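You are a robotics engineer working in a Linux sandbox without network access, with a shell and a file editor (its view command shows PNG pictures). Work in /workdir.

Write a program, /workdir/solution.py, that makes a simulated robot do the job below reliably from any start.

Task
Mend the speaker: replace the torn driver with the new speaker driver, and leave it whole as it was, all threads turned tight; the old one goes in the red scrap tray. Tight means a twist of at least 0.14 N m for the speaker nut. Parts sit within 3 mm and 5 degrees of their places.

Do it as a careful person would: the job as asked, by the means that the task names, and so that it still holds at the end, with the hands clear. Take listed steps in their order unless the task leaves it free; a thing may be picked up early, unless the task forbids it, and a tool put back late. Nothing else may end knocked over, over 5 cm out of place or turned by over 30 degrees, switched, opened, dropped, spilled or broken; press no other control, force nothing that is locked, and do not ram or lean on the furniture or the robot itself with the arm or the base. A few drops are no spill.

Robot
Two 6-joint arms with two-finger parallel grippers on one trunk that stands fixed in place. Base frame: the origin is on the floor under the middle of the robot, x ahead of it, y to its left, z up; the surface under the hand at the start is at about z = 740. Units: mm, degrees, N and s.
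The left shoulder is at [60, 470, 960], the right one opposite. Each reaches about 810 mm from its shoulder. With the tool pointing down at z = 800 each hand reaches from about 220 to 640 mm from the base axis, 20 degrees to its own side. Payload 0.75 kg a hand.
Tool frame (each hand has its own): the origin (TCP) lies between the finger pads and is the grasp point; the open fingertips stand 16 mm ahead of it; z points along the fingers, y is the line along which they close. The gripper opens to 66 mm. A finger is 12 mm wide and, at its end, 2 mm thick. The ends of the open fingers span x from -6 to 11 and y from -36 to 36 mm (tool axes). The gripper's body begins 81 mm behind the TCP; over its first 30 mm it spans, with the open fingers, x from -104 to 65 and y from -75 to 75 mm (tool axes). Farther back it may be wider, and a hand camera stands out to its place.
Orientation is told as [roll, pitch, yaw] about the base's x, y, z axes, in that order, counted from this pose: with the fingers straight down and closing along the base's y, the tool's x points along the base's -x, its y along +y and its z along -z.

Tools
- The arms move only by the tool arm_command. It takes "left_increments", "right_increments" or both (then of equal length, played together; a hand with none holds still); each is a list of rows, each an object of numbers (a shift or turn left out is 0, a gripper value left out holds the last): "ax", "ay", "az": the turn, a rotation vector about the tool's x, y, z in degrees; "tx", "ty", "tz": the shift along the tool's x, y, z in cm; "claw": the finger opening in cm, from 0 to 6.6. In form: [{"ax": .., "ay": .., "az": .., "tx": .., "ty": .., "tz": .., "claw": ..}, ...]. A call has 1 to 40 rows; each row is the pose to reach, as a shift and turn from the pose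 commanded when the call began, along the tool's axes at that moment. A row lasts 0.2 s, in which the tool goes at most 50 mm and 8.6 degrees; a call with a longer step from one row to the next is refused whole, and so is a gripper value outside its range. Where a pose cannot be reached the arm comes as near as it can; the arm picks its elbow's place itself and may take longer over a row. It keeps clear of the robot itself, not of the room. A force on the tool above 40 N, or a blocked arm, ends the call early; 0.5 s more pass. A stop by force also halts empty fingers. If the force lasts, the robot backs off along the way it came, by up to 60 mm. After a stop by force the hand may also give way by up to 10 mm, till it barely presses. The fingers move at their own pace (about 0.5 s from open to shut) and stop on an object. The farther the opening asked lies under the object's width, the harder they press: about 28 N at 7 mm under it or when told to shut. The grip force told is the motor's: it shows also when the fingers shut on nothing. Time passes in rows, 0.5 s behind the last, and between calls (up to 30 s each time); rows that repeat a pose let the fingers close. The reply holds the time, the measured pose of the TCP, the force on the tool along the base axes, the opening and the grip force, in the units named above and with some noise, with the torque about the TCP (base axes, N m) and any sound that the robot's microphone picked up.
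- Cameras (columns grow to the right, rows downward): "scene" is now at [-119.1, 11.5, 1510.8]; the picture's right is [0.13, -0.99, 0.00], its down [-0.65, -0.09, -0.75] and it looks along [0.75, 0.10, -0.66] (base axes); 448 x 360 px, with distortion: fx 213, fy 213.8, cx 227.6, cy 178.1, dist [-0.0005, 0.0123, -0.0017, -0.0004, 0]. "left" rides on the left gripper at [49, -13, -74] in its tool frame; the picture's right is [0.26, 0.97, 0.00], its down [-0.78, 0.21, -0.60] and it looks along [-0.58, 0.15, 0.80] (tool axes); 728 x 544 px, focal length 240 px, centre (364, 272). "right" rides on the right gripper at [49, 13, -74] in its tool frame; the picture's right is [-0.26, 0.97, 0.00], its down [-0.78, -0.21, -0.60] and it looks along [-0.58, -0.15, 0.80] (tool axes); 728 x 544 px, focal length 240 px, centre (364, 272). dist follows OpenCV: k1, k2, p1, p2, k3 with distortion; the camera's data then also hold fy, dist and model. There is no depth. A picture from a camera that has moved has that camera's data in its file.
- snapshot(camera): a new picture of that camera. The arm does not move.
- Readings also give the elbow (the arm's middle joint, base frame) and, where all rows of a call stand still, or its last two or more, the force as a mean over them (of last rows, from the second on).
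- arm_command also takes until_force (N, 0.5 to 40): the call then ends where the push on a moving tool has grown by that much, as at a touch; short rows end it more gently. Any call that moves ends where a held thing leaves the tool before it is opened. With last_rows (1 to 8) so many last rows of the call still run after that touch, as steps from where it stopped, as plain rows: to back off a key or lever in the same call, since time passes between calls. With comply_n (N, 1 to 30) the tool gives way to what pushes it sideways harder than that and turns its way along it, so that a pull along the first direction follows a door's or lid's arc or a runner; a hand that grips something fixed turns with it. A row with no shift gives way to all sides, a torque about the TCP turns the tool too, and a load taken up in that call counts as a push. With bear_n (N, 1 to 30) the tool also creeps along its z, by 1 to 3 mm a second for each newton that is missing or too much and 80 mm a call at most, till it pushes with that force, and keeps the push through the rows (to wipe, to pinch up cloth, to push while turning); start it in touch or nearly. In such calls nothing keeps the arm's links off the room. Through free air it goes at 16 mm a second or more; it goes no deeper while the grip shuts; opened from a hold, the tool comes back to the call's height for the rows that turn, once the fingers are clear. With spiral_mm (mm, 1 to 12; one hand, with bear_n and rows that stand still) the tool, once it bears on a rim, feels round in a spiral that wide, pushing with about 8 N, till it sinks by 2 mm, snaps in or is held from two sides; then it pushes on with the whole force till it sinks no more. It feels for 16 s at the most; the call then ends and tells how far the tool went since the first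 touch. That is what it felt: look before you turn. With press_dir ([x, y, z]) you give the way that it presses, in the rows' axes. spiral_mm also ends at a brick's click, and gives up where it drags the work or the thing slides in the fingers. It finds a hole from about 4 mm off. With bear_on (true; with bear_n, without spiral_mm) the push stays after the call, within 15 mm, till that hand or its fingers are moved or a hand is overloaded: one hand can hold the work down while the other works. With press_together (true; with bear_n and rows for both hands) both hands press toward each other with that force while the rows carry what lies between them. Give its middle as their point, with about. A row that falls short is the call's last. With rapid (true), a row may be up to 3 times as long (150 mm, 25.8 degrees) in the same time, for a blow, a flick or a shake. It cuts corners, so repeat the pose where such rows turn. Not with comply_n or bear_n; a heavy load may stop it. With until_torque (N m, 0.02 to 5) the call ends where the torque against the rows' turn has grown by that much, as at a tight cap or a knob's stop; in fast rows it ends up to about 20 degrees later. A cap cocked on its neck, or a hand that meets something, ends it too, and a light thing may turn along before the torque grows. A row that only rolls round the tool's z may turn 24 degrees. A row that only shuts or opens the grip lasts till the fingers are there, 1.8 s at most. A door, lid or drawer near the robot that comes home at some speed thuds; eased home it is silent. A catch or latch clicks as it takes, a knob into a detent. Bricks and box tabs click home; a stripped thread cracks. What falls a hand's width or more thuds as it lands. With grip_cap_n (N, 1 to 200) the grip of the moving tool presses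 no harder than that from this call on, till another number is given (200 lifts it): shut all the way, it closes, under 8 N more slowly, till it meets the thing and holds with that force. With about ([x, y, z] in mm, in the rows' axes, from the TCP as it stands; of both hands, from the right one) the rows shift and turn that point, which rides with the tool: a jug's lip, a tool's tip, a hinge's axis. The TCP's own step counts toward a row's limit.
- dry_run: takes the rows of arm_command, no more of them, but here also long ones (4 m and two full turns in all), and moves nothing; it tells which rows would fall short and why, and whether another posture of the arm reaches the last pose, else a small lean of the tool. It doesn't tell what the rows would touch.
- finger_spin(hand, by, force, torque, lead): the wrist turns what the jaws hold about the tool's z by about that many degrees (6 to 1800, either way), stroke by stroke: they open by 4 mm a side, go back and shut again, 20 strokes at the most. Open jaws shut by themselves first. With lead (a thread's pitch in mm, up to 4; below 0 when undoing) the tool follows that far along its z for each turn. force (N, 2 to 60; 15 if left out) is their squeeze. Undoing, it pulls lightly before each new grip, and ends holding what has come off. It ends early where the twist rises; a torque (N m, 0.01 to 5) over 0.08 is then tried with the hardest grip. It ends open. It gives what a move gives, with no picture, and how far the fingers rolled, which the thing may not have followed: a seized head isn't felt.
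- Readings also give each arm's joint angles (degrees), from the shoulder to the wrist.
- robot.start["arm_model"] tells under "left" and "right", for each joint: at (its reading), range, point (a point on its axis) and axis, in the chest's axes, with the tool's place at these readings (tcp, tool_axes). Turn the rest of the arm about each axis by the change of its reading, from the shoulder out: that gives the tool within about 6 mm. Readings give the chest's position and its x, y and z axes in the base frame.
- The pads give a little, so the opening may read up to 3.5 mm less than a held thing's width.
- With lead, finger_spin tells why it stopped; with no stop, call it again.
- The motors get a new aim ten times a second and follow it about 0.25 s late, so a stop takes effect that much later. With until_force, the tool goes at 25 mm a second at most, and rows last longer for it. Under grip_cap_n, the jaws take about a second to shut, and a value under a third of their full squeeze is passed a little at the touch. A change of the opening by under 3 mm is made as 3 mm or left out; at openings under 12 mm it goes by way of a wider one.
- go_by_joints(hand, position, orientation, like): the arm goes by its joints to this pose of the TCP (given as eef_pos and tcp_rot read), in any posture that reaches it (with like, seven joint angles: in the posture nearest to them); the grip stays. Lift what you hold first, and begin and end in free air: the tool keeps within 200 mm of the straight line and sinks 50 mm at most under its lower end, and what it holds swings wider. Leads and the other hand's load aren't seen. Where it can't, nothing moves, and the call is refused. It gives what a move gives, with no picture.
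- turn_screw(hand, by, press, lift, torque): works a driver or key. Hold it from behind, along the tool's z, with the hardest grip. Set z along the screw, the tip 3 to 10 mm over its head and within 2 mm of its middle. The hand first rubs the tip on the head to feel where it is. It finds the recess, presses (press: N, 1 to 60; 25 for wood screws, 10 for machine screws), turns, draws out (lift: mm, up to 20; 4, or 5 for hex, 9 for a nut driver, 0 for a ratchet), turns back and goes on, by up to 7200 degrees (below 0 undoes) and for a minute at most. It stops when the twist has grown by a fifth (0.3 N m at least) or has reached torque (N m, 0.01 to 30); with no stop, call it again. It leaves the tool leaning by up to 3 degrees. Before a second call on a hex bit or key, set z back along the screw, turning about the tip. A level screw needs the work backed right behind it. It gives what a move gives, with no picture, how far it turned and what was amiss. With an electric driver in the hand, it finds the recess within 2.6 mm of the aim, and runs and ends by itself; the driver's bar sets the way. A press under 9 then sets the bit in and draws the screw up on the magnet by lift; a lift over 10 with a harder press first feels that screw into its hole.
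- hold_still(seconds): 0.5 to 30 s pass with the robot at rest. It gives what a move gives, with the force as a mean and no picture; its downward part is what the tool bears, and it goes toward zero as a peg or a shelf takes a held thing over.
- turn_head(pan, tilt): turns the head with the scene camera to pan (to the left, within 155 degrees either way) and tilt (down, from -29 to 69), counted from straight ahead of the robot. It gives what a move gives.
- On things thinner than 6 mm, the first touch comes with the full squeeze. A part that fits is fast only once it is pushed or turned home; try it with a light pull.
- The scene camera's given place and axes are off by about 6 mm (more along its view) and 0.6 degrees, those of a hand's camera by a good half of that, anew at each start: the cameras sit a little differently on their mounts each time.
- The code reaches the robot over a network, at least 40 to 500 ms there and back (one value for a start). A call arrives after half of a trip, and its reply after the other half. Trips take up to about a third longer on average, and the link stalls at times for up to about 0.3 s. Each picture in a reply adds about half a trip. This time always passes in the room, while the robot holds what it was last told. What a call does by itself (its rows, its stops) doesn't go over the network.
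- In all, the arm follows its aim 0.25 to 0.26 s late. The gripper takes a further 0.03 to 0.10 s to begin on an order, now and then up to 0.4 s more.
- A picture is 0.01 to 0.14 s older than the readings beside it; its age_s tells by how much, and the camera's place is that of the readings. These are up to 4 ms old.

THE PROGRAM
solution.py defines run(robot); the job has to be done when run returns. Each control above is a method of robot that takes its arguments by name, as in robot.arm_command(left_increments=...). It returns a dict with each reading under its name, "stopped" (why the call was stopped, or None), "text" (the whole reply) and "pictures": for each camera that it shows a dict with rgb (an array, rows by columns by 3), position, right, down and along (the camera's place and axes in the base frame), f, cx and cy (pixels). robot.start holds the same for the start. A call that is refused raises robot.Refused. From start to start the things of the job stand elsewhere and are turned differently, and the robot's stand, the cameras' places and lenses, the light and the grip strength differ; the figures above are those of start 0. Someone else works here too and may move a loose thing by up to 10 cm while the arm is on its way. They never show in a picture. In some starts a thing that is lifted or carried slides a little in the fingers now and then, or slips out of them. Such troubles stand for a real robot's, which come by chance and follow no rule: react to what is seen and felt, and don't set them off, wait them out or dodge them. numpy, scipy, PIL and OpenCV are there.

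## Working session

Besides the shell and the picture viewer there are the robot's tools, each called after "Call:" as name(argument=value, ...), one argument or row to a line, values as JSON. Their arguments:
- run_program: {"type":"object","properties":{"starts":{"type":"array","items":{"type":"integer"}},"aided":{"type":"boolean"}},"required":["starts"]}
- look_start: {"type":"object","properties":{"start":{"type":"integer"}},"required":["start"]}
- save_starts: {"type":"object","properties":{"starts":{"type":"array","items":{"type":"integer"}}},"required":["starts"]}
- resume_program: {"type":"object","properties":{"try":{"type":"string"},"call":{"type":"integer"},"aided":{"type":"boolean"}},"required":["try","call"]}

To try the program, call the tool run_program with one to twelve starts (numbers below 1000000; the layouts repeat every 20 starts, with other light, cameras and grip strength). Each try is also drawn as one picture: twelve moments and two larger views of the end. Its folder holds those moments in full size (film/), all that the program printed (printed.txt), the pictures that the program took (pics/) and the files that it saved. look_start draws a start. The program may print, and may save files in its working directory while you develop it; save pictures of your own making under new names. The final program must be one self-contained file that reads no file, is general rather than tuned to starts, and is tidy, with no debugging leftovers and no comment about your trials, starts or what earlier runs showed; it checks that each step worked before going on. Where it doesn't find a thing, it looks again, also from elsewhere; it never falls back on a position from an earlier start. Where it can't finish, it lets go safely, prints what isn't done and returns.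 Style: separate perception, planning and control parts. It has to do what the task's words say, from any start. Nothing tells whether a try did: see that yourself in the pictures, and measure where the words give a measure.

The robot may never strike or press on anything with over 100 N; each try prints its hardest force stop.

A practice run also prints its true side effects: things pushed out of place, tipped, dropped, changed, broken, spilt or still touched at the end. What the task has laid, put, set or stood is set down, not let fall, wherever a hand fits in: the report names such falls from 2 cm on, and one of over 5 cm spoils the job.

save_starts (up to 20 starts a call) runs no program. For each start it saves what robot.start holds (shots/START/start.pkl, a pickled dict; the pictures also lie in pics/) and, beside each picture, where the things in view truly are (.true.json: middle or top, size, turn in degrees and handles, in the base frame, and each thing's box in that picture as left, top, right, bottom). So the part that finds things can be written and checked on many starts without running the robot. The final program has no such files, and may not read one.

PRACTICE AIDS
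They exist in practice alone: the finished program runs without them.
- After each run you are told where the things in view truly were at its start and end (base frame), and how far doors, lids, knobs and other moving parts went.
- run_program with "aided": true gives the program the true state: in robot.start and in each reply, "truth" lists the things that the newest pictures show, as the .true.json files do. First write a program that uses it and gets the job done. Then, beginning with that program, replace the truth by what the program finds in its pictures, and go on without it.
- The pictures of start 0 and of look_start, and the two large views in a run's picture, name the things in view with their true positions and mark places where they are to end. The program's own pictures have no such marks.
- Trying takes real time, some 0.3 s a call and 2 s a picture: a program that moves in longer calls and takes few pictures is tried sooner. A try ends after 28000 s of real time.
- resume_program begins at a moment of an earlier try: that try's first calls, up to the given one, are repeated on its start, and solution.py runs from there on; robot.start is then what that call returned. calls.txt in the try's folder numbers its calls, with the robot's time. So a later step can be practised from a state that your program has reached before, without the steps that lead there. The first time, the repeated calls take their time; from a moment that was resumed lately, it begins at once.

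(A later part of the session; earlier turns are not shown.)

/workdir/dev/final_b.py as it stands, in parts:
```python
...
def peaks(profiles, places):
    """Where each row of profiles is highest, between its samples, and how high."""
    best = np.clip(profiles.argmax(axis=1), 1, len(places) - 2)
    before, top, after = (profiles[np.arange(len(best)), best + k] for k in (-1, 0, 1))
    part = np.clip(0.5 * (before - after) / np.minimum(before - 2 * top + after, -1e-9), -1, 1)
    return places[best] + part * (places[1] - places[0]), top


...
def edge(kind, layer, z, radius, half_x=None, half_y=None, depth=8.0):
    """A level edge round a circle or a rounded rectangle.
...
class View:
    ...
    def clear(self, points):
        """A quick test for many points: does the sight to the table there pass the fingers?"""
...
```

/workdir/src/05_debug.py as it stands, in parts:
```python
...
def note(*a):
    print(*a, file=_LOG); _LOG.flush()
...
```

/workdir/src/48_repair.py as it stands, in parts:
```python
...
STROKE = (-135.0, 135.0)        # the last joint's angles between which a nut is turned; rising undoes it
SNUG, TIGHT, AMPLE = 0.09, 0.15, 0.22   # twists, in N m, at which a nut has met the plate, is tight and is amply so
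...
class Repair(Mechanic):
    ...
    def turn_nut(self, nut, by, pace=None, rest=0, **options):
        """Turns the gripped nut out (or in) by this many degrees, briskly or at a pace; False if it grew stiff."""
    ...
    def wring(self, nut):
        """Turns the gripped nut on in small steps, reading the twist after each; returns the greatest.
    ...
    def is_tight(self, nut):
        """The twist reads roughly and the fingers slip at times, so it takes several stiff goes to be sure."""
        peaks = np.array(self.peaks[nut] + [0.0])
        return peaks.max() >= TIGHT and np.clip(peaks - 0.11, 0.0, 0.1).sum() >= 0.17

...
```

```bash
cd /workdir && ls && ls src && grep -n "def wring" -A95 src/48_repair.py
```

```text
__pycache__
b.sh
cl.sh
dev
final.sh
lg.sh
lg2.sh
pics
runs
shots
sl.sh
solution.py
src
src_bak1
src_bak10
src_bak11
src_bak12
src_bak13
src_bak14
src_bak2
src_bak3
src_bak4
src_bak5
src_bak6
src_bak7
src_bak8
src_bak9
start0
05_debug.py
10_geometry.py
20_camera.py
22_parts.py
23_kit.py
24_fit.py
26_survey.py
28_sight.py
30_plan.py
40_control.py
44_mechanic.py
48_repair.py
472:    def wring(self, nut):
473-        """Turns the gripped nut on in small steps, reading the twist after each; returns the greatest.
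474-
475-        The pads roll round a nut that stands fast; the opening narrows as they come to their edge.
476-        """
477-        hand, narrowest = self.left, self.left.opening - 0.9
478-        drag, twists, peak, stiff = np.clip(np.median(self.drags or [0.08]), 0.04, 0.14), [], 0.0, 0
479-        while peak < AMPLE and stiff < 11 and hand.q[5] > STROKE[0] - 20 and hand.opening > narrowest:
480-            self.turn_nut(nut, -5.0, 3.0, 4)
481-            twists.append(hand.twist - drag)
482-            peak = max(peak, sum(twists[-3:]) / 3)
483-            stiff += peak > SNUG
484-            if len(twists) > 7 and peak < SNUG / 2:
485-                break
486-        note("WRING", round(drag, 3), np.round(twists, 2), round(peak, 3))  # DBG
487-        return peak
488-
489-    def is_tight(self, nut):
490-        """The twist reads roughly and the fingers slip at times, so it takes several stiff goes to be sure."""
491-        peaks = np.array(self.peaks[nut] + [0.0])
492-        return peaks.max() >= TIGHT and np.clip(peaks - 0.11, 0.0, 0.1).sum() >= 0.17
493-
494-    def tighten_nut(self, nut):
495-        if not self.is_tight(nut):
496-            self.run_down(nut)
497-            for _ in range(10):
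498-                self.regrip(nut, STROKE[1])
499-                stiff = not self.screw(nut, -190, 6.0, until_torque=SNUG)
500-                centre = self.left.pads
501-                if self.left.q[5] < STROKE[1] - 100:        # a nut that turns this far was not tight
502-                    self.peaks[nut].clear()
503-                if stiff:
504-                    self.peaks[nut].append(self.wring(nut))
505-                self.follow_nut(nut)
506-                if self.is_tight(nut) or self.speaker_astray():
507-                    break
508-                if np.linalg.norm((self.left.pads - centre)[:2]) > 4:
509-                    self.leave_nut(nut)
510-                    self.pinch_nut(nut)
511-            if max(self.peaks[nut] + [0.0]) < SNUG and self.comes_up():
512-                self.take_nut(nut)
513-            else:
514-                self.leave_nut(nut)
515-        if not self.is_tight(nut):
516-            raise Trouble("a nut did not grow tight")
517-        print(f"A nut is turned tight with {max(self.peaks[nut]):.2f} N m.")
518-
519-    def press_home(self, hand):
520-        """Pushes harder and harder; tells whether the grille has snapped in."""
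521-        start = hand.pose
522-        for push in np.arange(6.0, 36.0, 2.0):
523-            if self.link.latched or hand.force[2] > 34.5 or hand.pose.p[2] < start.p[2] - 9:
524-                break
525-            hand.bear(-push, 2)
526-        hand.bear(0.0)
527-        return self.link.latched
528-
529-    def latch_grille(self):
530-        """If the grille sits loose on the speaker, presses on it with the fingertips."""
531-        if self.link.latched:
532-            return
533-        speaker = self.kit.speaker
534-        carry = next(filter(None, (plan_carry(self.kit, hand, speaker, speaker.pose) for hand in self.hands)), None)
535-        if carry is None:
536-            raise Trouble("the speaker is out of reach")
537-        hand = carry.hand
538-        self.hover(hand, speaker, carry.grip)
539-        hand.grip(20.0)
540-        top = (speaker.pose @ carry.grip).raised(speaker.height - speaker.tip_z)
541-        hand.glide(top, 2.5, 6, -FEELING)
542-        self.press_home(hand)
543-        hand.reach(hand.within_reach(top.raised(25)))
544-        if not self.link.latched:
545-            raise Trouble("the grille did not snap in")
546-
547-    def fit_grille(self):
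548-        grille = self.kit.grille
549-        if grille.seated and not self.link.latched:
550-            self.pick(Carry(self.left, grille, grip_pose(grille), None))
551-        if not grille.seated:
552-            self.fit(grille, (STUD_TOP - SEAM, NUT_SEAT - SEAM, PLATE_SEAT - SEAM))
553-            self.leave(grille)
554-        self.confirm(grille)
555-
556-    def stand_back(self):
557-        for hand in self.hands:
558-            self.park(hand)
559-
560-    def recover(self, trouble):
561-        """Makes the hands and the notes on the things fit for another go at a step."""
562-        self.free_hands()
563-        if isinstance(trouble, (Slipped, Lost)) and trouble.place:
564-            self.search(trouble.thing, trouble.place)
565-        elif isinstance(trouble, Strayed):
566-            self.locate(trouble.thing, trouble.thing.pose.p[2])
567-        elif isinstance(trouble, Hemmed) and (trouble.thing.pose or trouble.thing.perch):
```

```bash
cd /workdir && sed -n 330,472p src/48_repair.py; grep -h "WRING" runs/052*/log.txt | head -80
```

```text
            raise Trouble("the torn driver does not lie in the tray")

    def align(self, part, rise):
        """Looks at the speaker and the held part together; returns the tool's pose with the part seated."""
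        kit, hand = self.kit, self.left

        def goal():
            return kit.speaker.pose @ part.seat.raised(part.proud) @ hand.hold.inverse()

        self.survey.loosen(kit.speaker, 1.0)
        side = np.copysign(1, kit.speaker.pose.local(hand.pose.p)[1])
        flank = kit.speaker.half[1] + part.half[1]
        asides = (0, 0) if part.round else side * (flank + np.array((23, 5) if side > 0 else (48, 20)))
        for second, aside in enumerate(asides):
            spot = hand.within_reach(goal().raised(rise).shifted(kit.speaker.pose.R[:, 1] * aside))
            if np.linalg.norm(spot.p - hand.pose.p) < 45 and hand.pose.p[2] > spot.p[2] - 6:
                hand.move(spot)
            else:
                self.travel(hand, spot)
            if second or part.round:
                hand.glide(spot, 8.0)
            view = self.sight.view(hand)
            if self.sight.inspect(hand, view) and hand.overlap < 3.5 and not part.round:
                self.lay_down()
                raise Trouble(f"the {part.name} has slid to the fingertips")
            if not self.sight.observe(hand, view, kit.speaker) and not second:
                raise Strayed(kit.speaker)
        return goal()

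    def lean_on(self, part, goal, ledge, nudge):
        """Brings the held part to just over a ledge, nudged aside, and lets it bear down there."""
        self.left.lift = part.weight
        push = FEELING * max(1.0, 1.3 / self.left.softness)
        self.left.glide(goal.shifted(self.kit.speaker.pose.R @ [*nudge, ledge + 1]), 2.5, 6, part.weight - push)
        note("STAGE", ledge, nudge, goal.step_to(self.left.pose).round(1), self.left.force, truth_now(self, part))  # DBG

    def feel_in(self, part, goal, ledge):
        """Presses the held part on a ledge over its seat, here and round about, till it sinks past it."""
        for nudge in NUDGES:
            self.lean_on(part, goal, ledge, 2.0 * nudge)
            if self.left.pose.p[2] < goal.p[2] + ledge - min(3.0, 0.55 * ledge):
                return True
        return False

    def bed(self, part, goal):
        """Takes the held part the rest of its way; the grille is pressed, here and round about, till it snaps in."""
        if part is not self.kit.grille:
            self.left.glide(goal, 2.5, 6)
            return True
        for nudge in NUDGES:
            self.lean_on(part, goal, DECK - SEAM, 3.0 * nudge)
            if self.press_home(self.left):
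                return True
        return False

    def insert(self, part, ledges):
        """Lowers the held part onto its seat; ledges are the heights over it at which it may catch."""
        hand = self.left
        clear = max(ledges[0], STUD_TOP - part.seat.p[2] - part.proud) + 8
        for _ in range(3):
            goal = self.align(part, clear)
            if not part.round:
                hand.move(hand.pose.raised(12), goal.raised(clear + 12), goal.raised(clear), pace=20.0)
            hand.settle(goal.raised(ledges[0] + 6))
            if all(self.feel_in(part, goal, ledge) for ledge in ledges) and self.bed(part, goal):
                return
            hand.lift = part.weight
            hand.glide(goal.raised(clear), 4.0, 8)
        self.lay_down()
        part.fallen = True
        raise Trouble(f"the {part.name} did not go onto its seat")

    def fit(self, part, ledges):
        """Takes a part from the board and lowers it into its place in the speaker."""
        self.fetch(self.left, part, self.kit.speaker.pose @ part.seat.raised(part.proud), True)
        self.insert(part, ledges)

    def leave(self, part):
        self.kit.set_seated(part, True)
        self.survey.loosen(self.kit.speaker, 1.5)
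        self.let_go(self.left, part)

    def confirm(self, part):
        """Looks whether a part sits in its place in the speaker."""
        kit, hand, seat = self.kit, self.left, self.kit.where(part)
        for rise, back in ((30, 0), (55, -25))[::-1 if part in kit.nuts else 1]:
            self.travel(hand, seat @ grip_pose(part).shifted((back, 0, rise)), OPEN)
            view = self.sight.view(hand)
            pose = self.sight.observe(hand, view, kit.speaker) and self.sight.lodged(hand, view, part, kit.speaker)
            if pose:
                kit.lodge(part, kit.speaker, pose)
                break
        else:
            self.search(part, seat)
        if not part.seated:
            raise Trouble(f"the {part.name} does not sit in its place")

    def fit_spare(self):
        spare = self.kit.spare
        if not spare.seated:
            self.fit(spare, (DECK - DRIVER_SEAT, 6))
            self.leave(spare)
        self.confirm(spare)

    def fit_plate(self):
        plate = self.kit.plate
        if not plate.seated:
            self.fit(plate, (STUD_TOP - PLATE_SEAT, 6))
            self.leave(plate)
        self.confirm(plate)

    def start_nut(self, nut):
        """Sets a nut on its stud and turns it in till it holds."""
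        hand = self.left
        nut.proud = THREAD
        self.fit(nut, (STUD_TOP - NUT_SEAT - THREAD,))
        start = hand.q[5]
        hand.lift = -2.0
        hand.spin(hand.pads, STROKE[0])
        if self.comes_up():
            raise Trouble("a nut did not catch its thread")
        self.kit.set_seated(nut, True)
        nut.proud -= PITCH * (start - STROKE[0]) / 360
        hand.held = None

    def run_down(self, nut, short=SHORT):
        """Turns a nut in briskly, till it stands this far short of the plate."""
        self.pinch_nut(nut) if nut.seated else self.start_nut(nut)
        for _ in range(14):
            if nut.proud < short + 0.05:
                break
            self.regrip(nut, STROKE[1])
            if self.screw(nut, max(STROKE[0] - STROKE[1], (short - nut.proud) * 360 / PITCH), until_torque=SNUG + 0.03):
                self.drags.append(self.left.twist)
            elif nut.proud < SHORT + 1:
                break

    def place_nut(self, nut, short):
        """The plate would tip under one nut alone, so both are put on before either is tightened."""
        self.run_down(nut, short)
        self.leave_nut(nut)

    def wring(self, nut):
WRING 0.105 [0.17 0.12 0.15 0.15 0.15 0.16 0.22 0.23 0.24] 0.231
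WRING 0.105 [0.23 0.24 0.19] 0.221
WRING 0.105 [0.18 0.2  0.14 0.14 0.19 0.11 0.14 0.11 0.09 0.01 0.   0.15] 0.175
WRING 0.105 [0.21 0.27 0.18] 0.224
WRING 0.105 [-0.1] 0.0
WRING 0.105 [0.18 0.27 0.3 ] 0.254
WRING 0.07 [0.17 0.17 0.19 0.17 0.17 0.25 0.2  0.23] 0.229
WRING 0.07 [0.19 0.26 0.26] 0.239
WRING 0.07 [ 0.13  0.18  0.04 -0.02  0.12  0.26  0.16  0.2   0.18  0.18  0.29  0.24] 0.237
WRING 0.07 [0.22 0.29 0.25] 0.25
WRING 0.071 [0.09 0.12 0.22 0.19 0.15 0.17 0.17 0.12 0.27 0.22 0.2 ] 0.23
WRING 0.071 [0.22 0.26 0.28] 0.251
WRING 0.071 [0.2  0.16 0.16 0.24 0.2  0.21 0.14 0.08 0.05 0.05 0.19 0.29] 0.215
WRING 0.071 [-0.    0.09  0.11  0.2   0.21  0.32] 0.242
WRING 0.097 [ 0.14 -0.05 -0.02 -0.03  0.01 -0.01  0.04  0.05  0.02 -0.01 -0.01 -0.01 -0.01  0.02 -0.03 -0.01 -0.02  0.   -0.01 -0.01 -0.04  0.    0.01  0.    0.04  0.03 -0.02 -0.01 -0.03 -0.06 -0.01  0.   -0.01 -0.04  0.01 -0.02
WRING 0.097 [0.14 0.07 0.19 0.13 0.17 0.14 0.14 0.2  0.2  0.17 0.18 0.2  0.26] 0.21
WRING 0.097 [ 0.16  0.15  0.23  0.19  0.12  0.15  0.05  0.05 -0.01  0.05  0.12  0.27] 0.188
WRING 0.097 [0.17 0.16 0.17 0.18 0.26 0.18 0.22] 0.222
WRING 0.097 [0.05 0.02 0.06 0.04 0.19 0.22 0.28] 0.232
WRING 0.09 [0.17 0.17 0.21 0.18 0.18 0.22 0.19 0.23 0.25] 0.224
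WRING 0.09 [0.21 0.15 0.2  0.2  0.29] 0.229
WRING 0.09 [0.12 0.15 0.23 0.14 0.24 0.29] 0.224
WRING 0.09 [0.08 0.05 0.04 0.07 0.22 0.24 0.25] 0.236
WRING 0.081 [0.08 0.1  0.14 0.12 0.21 0.07 0.21 0.16 0.19 0.18 0.23 0.24 0.28] 0.248
WRING 0.081 [ 0.12  0.09 -0.01 -0.    0.16  0.25  0.2   0.19  0.12  0.11  0.01  0.03  0.07  0.17  0.21  0.25] 0.21
WRING 0.081 [0.19 0.18 0.22 0.27] 0.222
WRING 0.081 [0.   0.06 0.09 0.14 0.21 0.27 0.22] 0.232
WRING 0.081 [0.14 0.12 0.17 0.18 0.21 0.16 0.21 0.18 0.22 0.24 0.23] 0.229
WRING 0.081 [0.19 0.25 0.25] 0.226
WRING 0.081 [0.14 0.21 0.08 0.22 0.25 0.22] 0.229
WRING 0.081 [0.08 0.04 0.1  0.21 0.3  0.2 ] 0.238
WRING 0.069 [0.09 0.1  0.14 0.15 0.1  0.14 0.16 0.15 0.21 0.17 0.24 0.2  0.22] 0.216
WRING 0.069 [0.08 0.06 0.14 0.17 0.12 0.18 0.21 0.19 0.12 0.21 0.15 0.21 0.22] 0.197
WRING 0.069 [0.14 0.06 0.11 0.12 0.12 0.14 0.29 0.23] 0.221
WRING 0.069 [0.22 0.27 0.18] 0.225
WRING 0.075 [0.19 0.21 0.2  0.13 0.21 0.23 0.23] 0.221
WRING 0.075 [0.22 0.23 0.21 0.24] 0.225
WRING 0.075 [0.15 0.22 0.28 0.23] 0.24
WRING 0.075 [0.11 0.27 0.19 0.15 0.15 0.18 0.09 0.02 0.05 0.12 0.16 0.18] 0.206
WRING 0.095 [0.13 0.15 0.17 0.18 0.16 0.16 0.22 0.23 0.26] 0.233
WRING 0.095 [ 0.07  0.22  0.26  0.18  0.2   0.16  0.09  0.13 -0.08 -0.11  0.11  0.18] 0.22
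WRING 0.095 [ 0.19  0.18  0.25  0.19  0.19  0.15  0.11  0.04 -0.    0.07  0.23  0.2 ] 0.208
WRING 0.095 [0.21 0.26 0.17 0.23 0.14 0.13 0.08 0.05 0.02 0.21 0.27 0.16] 0.22
WRING 0.073 [0.16 0.13 0.11 0.14 0.19 0.15 0.25 0.17 0.22 0.22 0.25] 0.23
WRING 0.073 [0.19 0.23 0.27] 0.23
WRING 0.073 [0.18 0.19 0.1  0.24 0.2  0.25] 0.234
WRING 0.073 [ 0.22  0.18  0.13  0.03 -0.02  0.16  0.25  0.23  0.23] 0.238
WRING 0.061 [0.12 0.14 0.1  0.17 0.18 0.21 0.19 0.16 0.25 0.24 0.17] 0.221
WRING 0.061 [0.2  0.27 0.19 0.18 0.17 0.14 0.05 0.08 0.05 0.14 0.26 0.29] 0.233
WRING 0.061 [0.25 0.29 0.21] 0.248
WRING 0.061 [0.14 0.27 0.25 0.23] 0.25
```

```bash
cd /workdir && sed -n 560,680p src/48_repair.py; cat final.sh; cat b.sh; ls runs | tail -30
```

```text
    def recover(self, trouble):
        """Makes the hands and the notes on the things fit for another go at a step."""
        self.free_hands()
        if isinstance(trouble, (Slipped, Lost)) and trouble.place:
            self.search(trouble.thing, trouble.place)
        elif isinstance(trouble, Strayed):
            self.locate(trouble.thing, trouble.thing.pose.p[2])
        elif isinstance(trouble, Hemmed) and (trouble.thing.pose or trouble.thing.perch):
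            self.make_way(trouble.thing)

    def give_up(self):
        """Sets down what the hands hold and draws them back, as far as that can be done."""
        for action in (self.free_hands, self.lay_down, self.stand_back):
            try:
                action()
            except Exception as trouble:
                print(f"While letting go, {trouble}.")


def steps(repair):
    first, second = repair.kit.nuts
    return [("finding the speaker and the new driver", repair.take_stock),
            ("bringing the speaker within reach of both hands", repair.bring_speaker),
            ("taking the grille off", repair.remove_grille),
            ("bringing the new driver within reach", repair.bring_spare),
            ("loosening the first nut", lambda: repair.loosen_nut(first)),
            ("taking the second nut off", lambda: repair.remove_nut(second)),
            ("taking the first nut off", lambda: repair.remove_nut(first)),
            ("taking the clamp plate off", repair.remove_plate),
            ("finding the torn driver", repair.find_torn),
            ("putting the torn driver in the scrap tray", repair.scrap_torn),
            ("fitting the new driver", repair.fit_spare),
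            ("fitting the clamp plate", repair.fit_plate),
            ("starting the first nut", lambda: repair.place_nut(first, THREAD - 1.5)),
            ("screwing the second nut on", lambda: repair.place_nut(second, BALANCE)),
            ("screwing the first nut tight", lambda: repair.tighten_nut(first)),
            ("screwing the second nut tight", lambda: repair.tighten_nut(second)),
            ("pressing the grille on", repair.fit_grille),
            ("putting the speaker back", repair.return_speaker),
            ("making sure that the grille is latched", repair.latch_grille),
            ("drawing the hands back", repair.stand_back)]


def attempt(repair, name, step, tries=12):
    """Does a step, again after each trouble; tells whether it worked."""
    trouble = None
    while tries > 0:
        try:
            if trouble:
                repair.recover(trouble)
            repair.keep_speaker()
            step()
            return True
        except Exception as caught:     # whatever went wrong, the hands must still let go safely
            trouble, tries = caught, tries - (4 if isinstance(caught, Lost) else 1)
            print(f"While {name}, {trouble}.")
            note("TROUBLE", caught, "" if isinstance(caught, Trouble) else traceback.format_exc())  # DBG
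    return False


def run(robot):
    robot = Counted(robot)  # DBG
    repair = Repair(robot)
    first, repair = restore(robot, repair)  # DBG
    todo, undone = steps(repair), []
    for index, (name, step) in enumerate(todo):
        if not checkpoint(index, first, name, repair):  # DBG
            continue  # DBG
        if not attempt(repair, name, step):
            repair.give_up()
            undone.append(name)
            if step != repair.scrap_torn or repair.kit.torn.seated:     # the rest needs only the empty well
                undone += [later for later, _ in todo[index + 1:]]
                break
    if undone:
        print(f"Not done: {'; '.join(undone)}.")
    else:
        print("The speaker is mended and the torn driver lies in the scrap tray.")
# builds the final solution.py (no debugging) from src/
cd /workdir
cat src/10_geometry.py src/[2-5]*.py | grep -v '# DBG$' > solution.py
python3 -m py_compile solution.py && python3 dev/lint.py; grep -n 'note(\|DBG\|verify(\|show(' solution.py; wc -l solution.py
# b.sh [run dir] [step] [stop] [hook file]
cd /workdir
cat src/10_geometry.py src/05_debug.py src/[2-5]*.py > solution.py
if [ -n "$1" ] && [ "$1" != "-" ]; then f=$(ls -d runs/$1*| head -1)/ck$(printf %02d $2).pkl; sed -i "s#^RESUME=None#RESUME='/workdir/$f'#" solution.py; echo $f; grep "==== STEP $2 " $(dirname $f)/log.txt; fi
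if [ -n "$3" ]; then sed -i "s#^STOP=99#STOP=$3#" solution.py; fi
if [ -n "$4" ]; then sed -i "s#^HOOK=None#HOOK='/workdir/dev/$4.py'#" solution.py; fi
python3 -m py_compile solution.py
049_start212
049_start213
049_start214
049_start215
049_start216
049_start217
050_start212
050_start213
050_start214
050_start215
050_start216
050_start217
051_start212
051_start213
051_start214
051_start215
051_start216
051_start217
052_start218
052_start219
052_start220
052_start221
052_start222
052_start223
052_start224
052_start225
052_start226
052_start227
052_start228
052_start229
```

```bash
cd /workdir && grep -n "^SNUG\|^AMPLE\|^TIGHT\|SNUG,\|^STROKE\|^BALANCE" src/*.py | head; grep -h -A3 "WRING" runs/052_start221/log.txt runs/051_start216/log.txt | cut -c1-330 | head -60
```

```text
src/48_repair.py:7:STROKE = (-135.0, 135.0)        # the last joint's angles between which a nut is turned; rising undoes it
src/48_repair.py:8:SNUG, TIGHT, AMPLE = 0.09, 0.15, 0.22   # twists, in N m, at which a nut has met the plate, is tight and is amply so
src/48_repair.py:10:BALANCE = 0.18                  # where one nut stands for the plate to lie level when the other is tightened
WRING 0.097 [ 0.14 -0.05 -0.02 -0.03  0.01 -0.01  0.04  0.05  0.02 -0.01 -0.01 -0.01 -0.01  0.02 -0.03 -0.01 -0.02  0.   -0.01 -0.01 -0.04  0.    0.01  0.    0.04  0.03 -0.02 -0.01 -0.03 -0.06 -0.01  0.   -0.01 -0.04  0.01 -0.02
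 -0.04 -0.06 -0.02] 0.045
  l #460 t=1347.8 n=4 p=[325.6  27.2 844. ] q6=-156 lag=[-0.  -1.  -0.5  0.   0.1 -0.5] F=[ 0.  -1.1 -2.4] T=[-0.01 -0.09 -0.08] w=43.7 g=0.1   <body 327.0 95.0 789.0 y-87.0 t0> <clamp 328.0 95.0 815.0 y-87.0 t0> <nut 323.0 164.0 826.0 y18.0 t0> <nut 332.0 25.0 826.0 y31.0 t0>
  l #461 t=1354.3 n=29 p=[330.7  26.9 836.9] q6=135 lag=[ 0.1 -0.1 -0.1  0.   0.2 -0.6] F=[ 1.5 -3.2 -0.4] T=[ 0.05  0.11 -0.01] w=43.7 g=0.0 {'rapid': True}  <body 327.0 95.0 789.0 y-87.0 t0> <clamp 328.0 95.0 815.0 y-87.0 t0> <nut 323.0 164.0 826.0 y18.0 t0> <nut 332.0 25.0 826.0 y31.0 t0>
--
WRING 0.097 [0.14 0.07 0.19 0.13 0.17 0.14 0.14 0.2  0.2  0.17 0.18 0.2  0.26] 0.21
  l #478 t=1389.2 n=4 p=[326.8  24.7 843.8] q6=57 lag=[ 0.3 -1.  -0.5 -0.1  0.2 -0.2] F=[ 0.6 -0.3 -3.2] T=[-0.09 -0.02 -0.05] w=44.4 g=0.0   <body 324.0 94.0 789.0 y-89.0 t0> <clamp 325.0 95.0 815.0 y-89.0 t0> <nut 324.0 164.0 826.0 y15.0 t0> <nut 325.0 24.0 826.0 y-42.0 t0>
  l #479 t=1393.7 n=19 p=[326.6  25.3 839.4] q6=136 lag=[ 0.  -0.1 -0.1  0.2  0.4 -0.6] F=[ 2.3 -2.4 -0.4] T=[ 0.06  0.04 -0.03] w=44.4 g=0.2 {'rapid': True}  <body 324.0 94.0 789.0 y-89.0 t0> <clamp 325.0 95.0 815.0 y-89.0 t0> <nut 324.0 164.0 826.0 y15.0 t0> <nut 325.0 24.0 826.0 y-42.0 t0>
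   XERR [-0.4  1.4 -0.1]
--
WRING 0.097 [ 0.16  0.15  0.23  0.19  0.12  0.15  0.05  0.05 -0.01  0.05  0.12  0.27] 0.188
  l #494 t=1419.9 n=2 p=[327.   25.8 837.7] q6=85 lag=[ 0.  -0.  -0.1  0.1  0.3 -0.8] F=[ 3.4 -4.5  0.2] T=[ 0.02  0.1  -0.06] w=38.5 g=0.1   <body 323.0 94.0 789.0 y-91.0 t0> <clamp 323.0 95.0 815.0 y-90.0 t0> <nut 323.0 164.0 826.0 y14.0 t0> <nut 322.0 24.0 826.0 y-45.0 t0>
  l #495 t=1421.4 n=4 p=[325.8  27.4 858.2] q6=86 lag=[ 0.  -1.  -0.4  0.1  0.1 -0.7] F=[ 0.2  0.3 -3. ] T=[-0.07 -0.06 -0.08] w=38.5 g=0.0   <body 323.0 94.0 789.0 y-91.0 t0> <clamp 323.0 95.0 815.0 y-90.0 t0> <nut 323.0 164.0 826.0 y14.0 t0> <nut 322.0 24.0 826.0 y-45.0 t0>
  l #496 t=1425.5 n=17 p=[317.2  92.9 904.4] q6=2 lag=[-0.4 -0.7  0.3 -0.2 -0.2 -1.6] F=[ 2.7 -5.5 -0.2] T=[-0.04  0.01  0.07] w=66.0 g=0.1   <body 323.0 94.0 789.0 y-91.0 t0> <clamp 323.0 95.0 815.0 y-90.0 t0> <nut 323.0 164.0 826.0 y14.0 t0> <nut 322.0 24.0 826.0 y-45.0 t0>
--
WRING 0.097 [0.17 0.16 0.17 0.18 0.26 0.18 0.22] 0.222
  l #520 t=1479.8 n=4 p=[323.1 168.2 845.2] q6=113 lag=[ 0.3 -0.8 -0.6 -0.1  0.4 -0.6] F=[ 0.   0.8 -2.8] T=[-0.1  -0.03 -0.09] w=44.5 g=0.0   <body 322.0 95.0 789.0 y-91.0 t0> <clamp 323.0 96.0 815.0 y-91.0 t0> <nut 324.0 165.0 826.0 y-7.0 t0>
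  l #521 t=1483.9 n=17 p=[323.2 167.3 836.5] q6=136 lag=[ 0.  -0.3  0.  -0.   0.1 -1. ] F=[ 0.6 -1.1 -0.5] T=[0.02 0.08 0.  ] w=44.5 g=0.2 {'rapid': True}  <body 322.0 95.0 789.0 y-91.0 t0> <clamp 323.0 96.0 815.0 y-91.0 t0> <nut 324.0 165.0 826.0 y-7.0 t0>
   XERR [ 0.6 -0.  -3.1]
--
WRING 0.097 [0.05 0.02 0.06 0.04 0.19 0.22 0.28] 0.232
  l #532 t=1504.4 n=2 p=[326.  168.5 838.1] q6=111 lag=[-0.  -0.   0.   0.1  0.2 -0.7] F=[ 1.2 -0.3 -0.2] T=[ 0.03  0.05 -0.02] w=37.6 g=0.1   <body 322.0 95.0 789.0 y-91.0 t0> <clamp 323.0 96.0 815.0 y-91.0 t0> <nut 324.0 165.0 826.0 y-8.0 t0>
  l #533 t=1505.9 n=4 p=[324.7 169.7 860. ] q6=111 lag=[-0.  -1.  -0.3  0.   0.  -0.6] F=[ 1.1  0.6 -2. ] T=[-0.05 -0.09 -0.11] w=37.6 g=0.0   <body 322.0 95.0 789.0 y-91.0 t0> <clamp 323.0 96.0 815.0 y-91.0 t0> <nut 324.0 165.0 826.0 y-8.0 t0>
  l #534 t=1511.0 n=22 p=[321.6  97.5 899.3] q6=2 lag=[ 0.3  0.3 -0.4  0.2  0.2 -1.3] F=[-3.4  4.4  0.1] T=[0.01 0.09 0.07] w=65.6 g=0.2   <body 322.0 95.0 789.0 y-91.0 t0> <clamp 323.0 96.0 815.0 y-91.0 t0> <nut 324.0 165.0 826.0 y-8.0 t0>
```

```bash
cd /workdir && cp -r src src_bak15 && python3 - <<'EOF'
p='src/48_repair.py'
s=open(p).read()
old=s[s.index("    def wring(self, nut):"):s.index("    def is_tight(self, nut):")]
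new='''    def wring(self, nut):
        """Turns the gripped nut on in small steps, reading the twist after each, and notes the greatest.

        The pads roll round a nut that stands fast; the opening narrows as they come to their edge.
        """
        hand, narrowest = self.left, self.left.opening - 0.9
        drag, twists, peak, stiff = np.clip(np.median(self.drags or [0.08]), 0.04, 0.14), [], 0.0, 0
        while peak < AMPLE and hand.q[5] > STROKE[0] - 20 and hand.opening > narrowest:
            self.turn_nut(nut, -5.0, 3.0, 4)
            twists.append(hand.twist - drag)
            peak = max(peak, sum(twists[-3:]) / 3)
            stiff += peak > SNUG
            if len(twists) > 7 and max(twists[-8:]) < SNUG:     # it turns freely, whatever it did before
                note("WRING FREE", round(drag, 3), np.round(twists, 2), round(peak, 3))  # DBG
                return self.peaks[nut].clear()
            if stiff > 10 and twists[-1] > SNUG:
                break
        note("WRING", round(drag, 3), np.round(twists, 2), round(peak, 3))  # DBG
        self.peaks[nut].append(peak)

'''
s=s.replace(old,new)
s=s.replace("                    self.peaks[nut].append(self.wring(nut))\n","                    self.wring(nut)\n")
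open(p,'w').write(s)
EOF
grep -n "wring(" src/*.py; grep -n "peaks" src/*.py
```

```text
src/48_repair.py:472:    def wring(self, nut):
src/48_repair.py:507:                    self.wring(nut)
src/05_debug.py:66:    if r.kit.nuts[0] not in r.peaks: r.peaks={n:[] for n in r.kit.nuts}
src/20_camera.py:33:def peaks(profiles, places):
src/20_camera.py:101:        shifts, steps = peaks((profiles[:, 4:] - profiles[:, :-4]) * (profiles[:, :-4] < 110), places[2:-2])
src/24_fit.py:156:    shifts, strength = peaks(falls, places[3:-3])
src/24_fit.py:159:    extra, _ = peaks(np.linalg.norm(colours[:, 4:] - colours[:, :-4], axis=2), near[2:-2])
src/48_repair.py:26:        self.peaks = {nut: [] for nut in self.kit.nuts}     # the greatest twist of each go at tightening a nut
src/48_repair.py:486:                return self.peaks[nut].clear()
src/48_repair.py:490:        self.peaks[nut].append(peak)
src/48_repair.py:494:        peaks = np.array(self.peaks[nut] + [0.0])
src/48_repair.py:495:        return peaks.max() >= TIGHT and np.clip(peaks - 0.11, 0.0, 0.1).sum() >= 0.17
src/48_repair.py:505:                    self.peaks[nut].clear()
src/48_repair.py:514:            if max(self.peaks[nut] + [0.0]) < SNUG and self.comes_up():
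src/48_repair.py:520:        print(f"A nut is turned tight with {max(self.peaks[nut]):.2f} N m.")
```

```bash
cd /workdir && python3 - <<'EOF'
p='src/48_repair.py'
s=open(p).read()
s=s.replace("                return self.peaks[nut].clear()\n","                self.peaks[nut].clear()\n                return\n")
open(p,'w').write(s)
EOF
sh final.sh; cp solution.py dev/final_c.py; sed -n '/def wring/,/def press_home/p' solution.py
```

```text
2749 solution.py
    def wring(self, nut):
        """Turns the gripped nut on in small steps, reading the twist after each, and notes the greatest.

        The pads roll round a nut that stands fast; the opening narrows as they come to their edge.
        """
        hand, narrowest = self.left, self.left.opening - 0.9
        drag, twists, peak, stiff = np.clip(np.median(self.drags or [0.08]), 0.04, 0.14), [], 0.0, 0
        while peak < AMPLE and hand.q[5] > STROKE[0] - 20 and hand.opening > narrowest:
            self.turn_nut(nut, -5.0, 3.0, 4)
            twists.append(hand.twist - drag)
            peak = max(peak, sum(twists[-3:]) / 3)
            stiff += peak > SNUG
            if len(twists) > 7 and max(twists[-8:]) < SNUG:     # it turns freely, whatever it did before
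                self.peaks[nut].clear()
                return
            if stiff > 10 and twists[-1] > SNUG:
                break
        self.peaks[nut].append(peak)

    def is_tight(self, nut):
        """The twist reads roughly and the fingers slip at times, so it takes several stiff goes to be sure."""
        peaks = np.array(self.peaks[nut] + [0.0])
        return peaks.max() >= TIGHT and np.clip(peaks - 0.11, 0.0, 0.1).sum() >= 0.17

    def tighten_nut(self, nut):
        if not self.is_tight(nut):
            self.run_down(nut)
            for _ in range(10):
                self.regrip(nut, STROKE[1])
                stiff = not self.screw(nut, -190, 6.0, until_torque=SNUG)
                centre = self.left.pads
                if self.left.q[5] < STROKE[1] - 100:        # a nut that turns this far was not tight
                    self.peaks[nut].clear()
                if stiff:
                    self.wring(nut)
                self.follow_nut(nut)
                if self.is_tight(nut) or self.speaker_astray():
                    break
                if np.linalg.norm((self.left.pads - centre)[:2]) > 4:
                    self.leave_nut(nut)
                    self.pinch_nut(nut)
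            if max(self.peaks[nut] + [0.0]) < SNUG and self.comes_up():
                self.take_nut(nut)
            else:
                self.leave_nut(nut)
        if not self.is_tight(nut):
            raise Trouble("a nut did not grow tight")
        print(f"A nut is turned tight with {max(self.peaks[nut]):.2f} N m.")

    def press_home(self, hand):
```

Call:
run_program(
  starts=[230,231,232,233,234,235,236,237,238,239,240,241],
)

```text
start 230: the program ran to its end; ended at 1588 s after 575 calls; force stops 0; side effects: none; picture: runs/053_start230/film.png
truly, at the start (base frame, mm): speaker body middle [410.0, 86.0, 789.0], turned -110.0 degrees; speaker driver middle [394.0, -73.0, 763.0], turned 132.0 degrees; speaker grille middle [410.0, 86.0, 817.0], turned -110.0 degrees; red scrap tray top [475.0, -382.0, 744.0], turned -80.0 degrees; work board middle [447.0, 18.0, 745.0], turned -90.0 degrees; speaker leaflet middle [621.0, 19.0, 883.0], turned -90.0 degrees
truly, at the end (base frame, mm): speaker body middle [410.0, 75.0, 789.0], turned -111.0 degrees; speaker grille middle [410.0, 75.0, 817.0], turned -111.0 degrees; torn driver middle [479.0, -384.0, 757.0], turned -169.0 degrees; red scrap tray top [477.0, -382.0, 744.0], turned -80.0 degrees; scrap tray middle [477.0, -382.0, 750.0], turned -80.0 degrees
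A nut is turned tight with 0.25 N m.
A nut is turned tight with 0.25 N m.
The speaker is mended and the torn driver lies in the scrap tray.

start 231: the program ran to its end; ended at 1811 s after 559 calls; force stops 0; side effects: none; picture: runs/053_start231/film.png
truly, at the start (base frame, mm): speaker body middle [429.0, 184.0, 789.0], turned -58.0 degrees; speaker driver middle [598.0, 269.0, 763.0], turned 142.0 degrees; speaker grille middle [429.0, 184.0, 817.0], turned -58.0 degrees; red scrap tray top [544.0, -235.0, 744.0], turned -60.0 degrees; scrap tray middle [544.0, -235.0, 750.0], turned -60.0 degrees; work board middle [585.0, 189.0, 745.0], turned -94.0 degrees
truly, at the end (base frame, mm): speaker body middle [437.0, 182.0, 789.0], turned -57.0 degrees; speaker grille middle [437.0, 182.0, 817.0], turned -57.0 degrees; torn driver middle [546.0, -233.0, 757.0], turned -150.0 degrees; red scrap tray top [544.0, -235.0, 744.0], turned -60.0 degrees; scrap tray middle [544.0, -235.0, 750.0], turned -60.0 degrees
A nut is turned tight with 0.26 N m.
A nut is turned tight with 0.23 N m.
The speaker is mended and the torn driver lies in the scrap tray.

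start 232: the program ran to its end; ended at 1546 s after 546 calls; force stops 0; side effects: none; picture: runs/053_start232/film.png
truly, at the start (base frame, mm): speaker body middle [326.0, 106.0, 789.0], turned -88.0 degrees; speaker driver middle [393.0, 342.0, 763.0], turned -19.0 degrees; speaker grille middle [326.0, 106.0, 817.0], turned -88.0 degrees; red scrap tray top [322.0, -188.0, 744.0], turned -74.0 degrees; scrap tray middle [322.0, -188.0, 750.0], turned -74.0 degrees; work board middle [461.0, 208.0, 745.0], turned -88.0 degrees; speaker leaflet middle [635.0, 213.0, 883.0], turned -88.0 degrees
truly, at the end (base frame, mm): speaker body middle [330.0, 103.0, 789.0], turned -89.0 degrees; speaker grille middle [330.0, 103.0, 817.0], turned -89.0 degrees; torn driver middle [327.0, -185.0, 757.0], turned -132.0 degrees; red scrap tray top [325.0, -186.0, 744.0], turned -74.0 degrees; scrap tray middle [325.0, -186.0, 750.0], turned -74.0 degrees; work board middle [461.0, 208.0, 745.0], turned -88.0 degrees; speaker leaflet middle [635.0, 213.0, 883.0], turned -88.0 degrees
A nut is turned tight with 0.24 N m.
A nut is turned tight with 0.24 N m.
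The speaker is mended and the torn driver lies in the scrap tray.

start 233: the program ran to its end; ended at 1743 s after 590 calls; force stops 0; side effects: none; picture: runs/053_start233/film.png
truly, at the start (base frame, mm): speaker body middle [448.0, 166.0, 789.0], turned -133.0 degrees; speaker driver middle [498.0, -118.0, 763.0], turned -148.0 degrees; speaker grille middle [448.0, 166.0, 817.0], turned -133.0 degrees; red scrap tray top [436.0, -393.0, 744.0], turned -122.0 degrees; work board middle [521.0, 68.0, 745.0], turned -86.0 degrees; scrap tray middle [436.0, -393.0, 750.0], turned -122.0 degrees; speaker leaflet middle [695.0, 81.0, 883.0], turned -86.0 degrees
truly, at the end (base frame, mm): speaker body middle [458.0, 173.0, 789.0], turned -133.0 degrees; speaker grille middle [458.0, 173.0, 817.0], turned -133.0 degrees; torn driver middle [440.0, -397.0, 757.0], turned 178.0 degrees; red scrap tray top [439.0, -393.0, 744.0], turned -122.0 degrees; scrap tray middle [439.0, -393.0, 750.0], turned -122.0 degrees
A nut is turned tight with 0.24 N m.
A nut is turned tight with 0.26 N m.
The speaker is mended and the torn driver lies in the scrap tray.

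start 234: the program ran to its end; ended at 1639 s after 589 calls; force stops 0; side effects: none; picture: runs/053_start234/film.png
truly, at the start (base frame, mm): speaker body middle [399.0, 286.0, 789.0], turned -73.0 degrees; speaker driver middle [452.0, 108.0, 763.0], turned 46.0 degrees; speaker grille middle [399.0, 286.0, 817.0], turned -73.0 degrees; red scrap tray top [566.0, -235.0, 744.0], turned -117.0 degrees; work board middle [495.0, 175.0, 745.0], turned -90.0 degrees; speaker leaflet middle [669.0, 175.0, 883.0], turned -90.0 degrees; scrap tray middle [566.0, -235.0, 750.0], turned -117.0 degrees
truly, at the end (base frame, mm): speaker body middle [403.0, 281.0, 789.0], turned -76.0 degrees; speaker grille middle [403.0, 281.0, 817.0], turned -76.0 degrees; torn driver middle [567.0, -235.0, 757.0], turned -147.0 degrees; red scrap tray top [569.0, -234.0, 744.0], turned -116.0 degrees; scrap tray middle [569.0, -234.0, 750.0], turned -116.0 degrees; work board middle [495.0, 175.0, 745.0], turned -90.0 degrees
While fitting the clamp plate, the clamp plate has slid to the fingertips.
While screwing the second nut on, the nut slipped out of the fingers.
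A nut is turned tight with 0.25 N m.
A nut is turned tight with 0.26 N m.
The speaker is mended and the torn driver lies in the scrap tray.

start 235: the program ran to its end; ended at 1824 s after 634 calls; force stops 0; side effects: none; picture: runs/053_start235/film.png
truly, at the start (base frame, mm): speaker body middle [412.0, 229.0, 789.0], turned -65.0 degrees; speaker driver middle [476.0, 20.0, 763.0], turned -113.0 degrees; speaker grille middle [412.0, 229.0, 817.0], turned -65.0 degrees; red scrap tray top [545.0, -238.0, 744.0], turned -90.0 degrees; work board middle [577.0, 169.0, 745.0], turned -86.0 degrees
truly, at the end (base frame, mm): speaker body middle [421.0, 226.0, 789.0], turned -67.0 degrees; speaker grille middle [421.0, 226.0, 817.0], turned -67.0 degrees; torn driver middle [549.0, -237.0, 757.0], turned -150.0 degrees; red scrap tray top [546.0, -237.0, 744.0], turned -90.0 degrees; scrap tray middle [546.0, -237.0, 750.0], turned -90.0 degrees
While bringing the speaker within reach of both hands, the new driver was not where it had been.
While fitting the clamp plate, the clamp plate slipped out of the fingers.
A nut is turned tight with 0.24 N m.
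A nut is turned tight with 0.22 N m.
The speaker is mended and the torn driver lies in the scrap tray.

start 236: the program ran to its end; ended at 1554 s after 552 calls; force stops 0; side effects: none; picture: runs/053_start236/film.png
truly, at the start (base frame, mm): speaker body middle [519.0, 265.0, 789.0], turned -69.0 degrees; speaker driver middle [402.0, 249.0, 763.0], turned -121.0 degrees; speaker grille middle [519.0, 265.0, 817.0], turned -69.0 degrees; red scrap tray top [532.0, -178.0, 744.0], turned -85.0 degrees; scrap tray middle [532.0, -178.0, 750.0], turned -85.0 degrees; work board middle [526.0, 269.0, 745.0], turned -89.0 degrees; speaker leaflet middle [700.0, 272.0, 883.0], turned -89.0 degrees
truly, at the end (base frame, mm): speaker body middle [521.0, 261.0, 789.0], turned -70.0 degrees; speaker grille middle [521.0, 261.0, 817.0], turned -70.0 degrees; torn driver middle [534.0, -176.0, 757.0], turned -145.0 degrees; red scrap tray top [532.0, -177.0, 744.0], turned -85.0 degrees; work board middle [526.0, 268.0, 745.0], turned -89.0 degrees; scrap tray middle [532.0, -177.0, 750.0], turned -85.0 degrees; speaker leaflet middle [700.0, 272.0, 883.0], turned -89.0 degrees
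A nut is turned tight with 0.24 N m.
A nut is turned tight with 0.22 N m.
The speaker is mended and the torn driver lies in the scrap tray.

start 237: the program ran to its end; ended at 1830 s after 668 calls; force stops 1, the hardest at 40 N; side effects: none; picture: runs/053_start237/film.png
truly, at the start (base frame, mm): speaker body middle [507.0, 184.0, 789.0], turned -58.0 degrees; speaker driver middle [583.0, 17.0, 763.0], turned -85.0 degrees; speaker grille middle [507.0, 184.0, 817.0], turned -58.0 degrees; red scrap tray top [589.0, -324.0, 744.0], turned -87.0 degrees; work board middle [547.0, 97.0, 745.0], turned -86.0 degrees; scrap tray middle [589.0, -324.0, 750.0], turned -87.0 degrees; speaker leaflet middle [720.0, 108.0, 883.0], turned -86.0 degrees
truly, at the end (base frame, mm): speaker body middle [517.0, 177.0, 789.0], turned -51.0 degrees; speaker grille middle [517.0, 177.0, 817.0], turned -51.0 degrees; torn driver middle [593.0, -323.0, 757.0], turned -169.0 degrees; red scrap tray top [594.0, -323.0, 744.0], turned -87.0 degrees; scrap tray middle [594.0, -323.0, 750.0], turned -87.0 degrees
A nut is turned tight with 0.27 N m.
A nut is turned tight with 0.28 N m.
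The speaker is mended and the torn driver lies in the scrap tray.

start 238: the program ran to its end; ended at 1661 s after 579 calls; force stops 0; side effects: none; picture: runs/053_start238/film.png
truly, at the start (base frame, mm): speaker body middle [402.0, 194.0, 789.0], turned -43.0 degrees; speaker driver middle [459.0, -58.0, 763.0], turned -66.0 degrees; speaker grille middle [402.0, 194.0, 817.0], turned -43.0 degrees; red scrap tray top [427.0, -270.0, 744.0], turned -81.0 degrees; work board middle [478.0, 143.0, 745.0], turned -84.0 degrees; scrap tray middle [427.0, -270.0, 750.0], turned -81.0 degrees; speaker leaflet middle [651.0, 160.0, 883.0], turned -84.0 degrees
truly, at the end (base frame, mm): speaker body middle [406.0, 195.0, 789.0], turned -43.0 degrees; speaker grille middle [406.0, 195.0, 817.0], turned -43.0 degrees; torn driver middle [429.0, -269.0, 757.0], turned -141.0 degrees; red scrap tray top [430.0, -268.0, 744.0], turned -80.0 degrees; scrap tray middle [430.0, -268.0, 750.0], turned -80.0 degrees; work board middle [479.0, 143.0, 745.0], turned -84.0 degrees
A nut is turned tight with 0.28 N m.
A nut is turned tight with 0.24 N m.
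The speaker is mended and the torn driver lies in the scrap tray.

start 239: the program ran to its end; ended at 1684 s after 585 calls; force stops 0; side effects: none; picture: runs/053_start239/film.png
truly, at the start (base frame, mm): speaker body middle [390.0, 91.0, 789.0], turned -59.0 degrees; speaker driver middle [522.0, -113.0, 763.0], turned -22.0 degrees; speaker grille middle [390.0, 91.0, 817.0], turned -59.0 degrees; red scrap tray top [530.0, -321.0, 744.0], turned -54.0 degrees; scrap tray middle [530.0, -321.0, 750.0], turned -54.0 degrees; work board middle [522.0, 88.0, 745.0], turned -92.0 degrees
truly, at the end (base frame, mm): speaker body middle [385.0, 80.0, 789.0], turned -60.0 degrees; speaker grille middle [385.0, 80.0, 817.0], turned -60.0 degrees; torn driver middle [531.0, -322.0, 757.0], turned -174.0 degrees; red scrap tray top [531.0, -321.0, 744.0], turned -54.0 degrees; scrap tray middle [531.0, -321.0, 750.0], turned -54.0 degrees
While bringing the new driver within reach, the new driver was not where it had been.
A nut is turned tight with 0.22 N m.
A nut is turned tight with 0.27 N m.
The speaker is mended and the torn driver lies in the scrap tray.

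start 240: the program ran to its end; ended at 2189 s after 720 calls; force stops 0; side effects: none; picture: runs/053_start240/film.png
truly, at the start (base frame, mm): speaker body middle [518.0, 199.0, 789.0], turned -121.0 degrees; speaker driver middle [446.0, -21.0, 763.0], turned 27.0 degrees; speaker grille middle [518.0, 199.0, 817.0], turned -121.0 degrees; red scrap tray top [558.0, -215.0, 744.0], turned -94.0 degrees; scrap tray middle [558.0, -215.0, 750.0], turned -94.0 degrees; work board middle [541.0, 184.0, 745.0], turned -94.0 degrees
truly, at the end (base frame, mm): speaker body middle [519.0, 202.0, 789.0], turned -120.0 degrees; speaker grille middle [519.0, 202.0, 817.0], turned -120.0 degrees; torn driver middle [562.0, -214.0, 757.0], turned -163.0 degrees; red scrap tray top [559.0, -214.0, 744.0], turned -94.0 degrees; scrap tray middle [559.0, -214.0, 750.0], turned -94.0 degrees; work board middle [541.0, 185.0, 745.0], turned -94.0 degrees
While putting the torn driver in the scrap tray, the fingers did not get the torn driver.
While starting the first nut, the nut was not where it had been.
A nut is turned tight with 0.24 N m.
A nut is turned tight with 0.22 N m.
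The speaker is mended and the torn driver lies in the scrap tray.

start 241: the program ran to its end; ended at 1825 s after 641 calls; force stops 1, the hardest at 65 N; side effects: none; picture: runs/053_start241/film.png
truly, at the start (base frame, mm): speaker body middle [492.0, 384.0, 789.0], turned -72.0 degrees; speaker driver middle [509.0, 171.0, 763.0], turned 33.0 degrees; speaker grille middle [492.0, 384.0, 817.0], turned -72.0 degrees; red scrap tray top [565.0, -197.0, 744.0], turned -117.0 degrees; work board middle [543.0, 226.0, 745.0], turned -91.0 degrees; speaker leaflet middle [716.0, 223.0, 883.0], turned -91.0 degrees; scrap tray middle [565.0, -197.0, 750.0], turned -117.0 degrees
truly, at the end (base frame, mm): speaker body middle [492.0, 390.0, 789.0], turned -72.0 degrees; speaker grille middle [492.0, 390.0, 817.0], turned -72.0 degrees; torn driver middle [567.0, -195.0, 757.0], turned -147.0 degrees; red scrap tray top [568.0, -195.0, 744.0], turned -117.0 degrees; work board middle [543.0, 226.0, 745.0], turned -91.0 degrees; scrap tray middle [568.0, -195.0, 750.0], turned -117.0 degrees
While putting the torn driver in the scrap tray, the fingers did not get the torn driver.
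While screwing the first nut tight, a nut did not grow tight.
A nut is turned tight with 0.23 N m.
A nut is turned tight with 0.24 N m.
The speaker is mended and the torn driver lies in the scrap tray.
```

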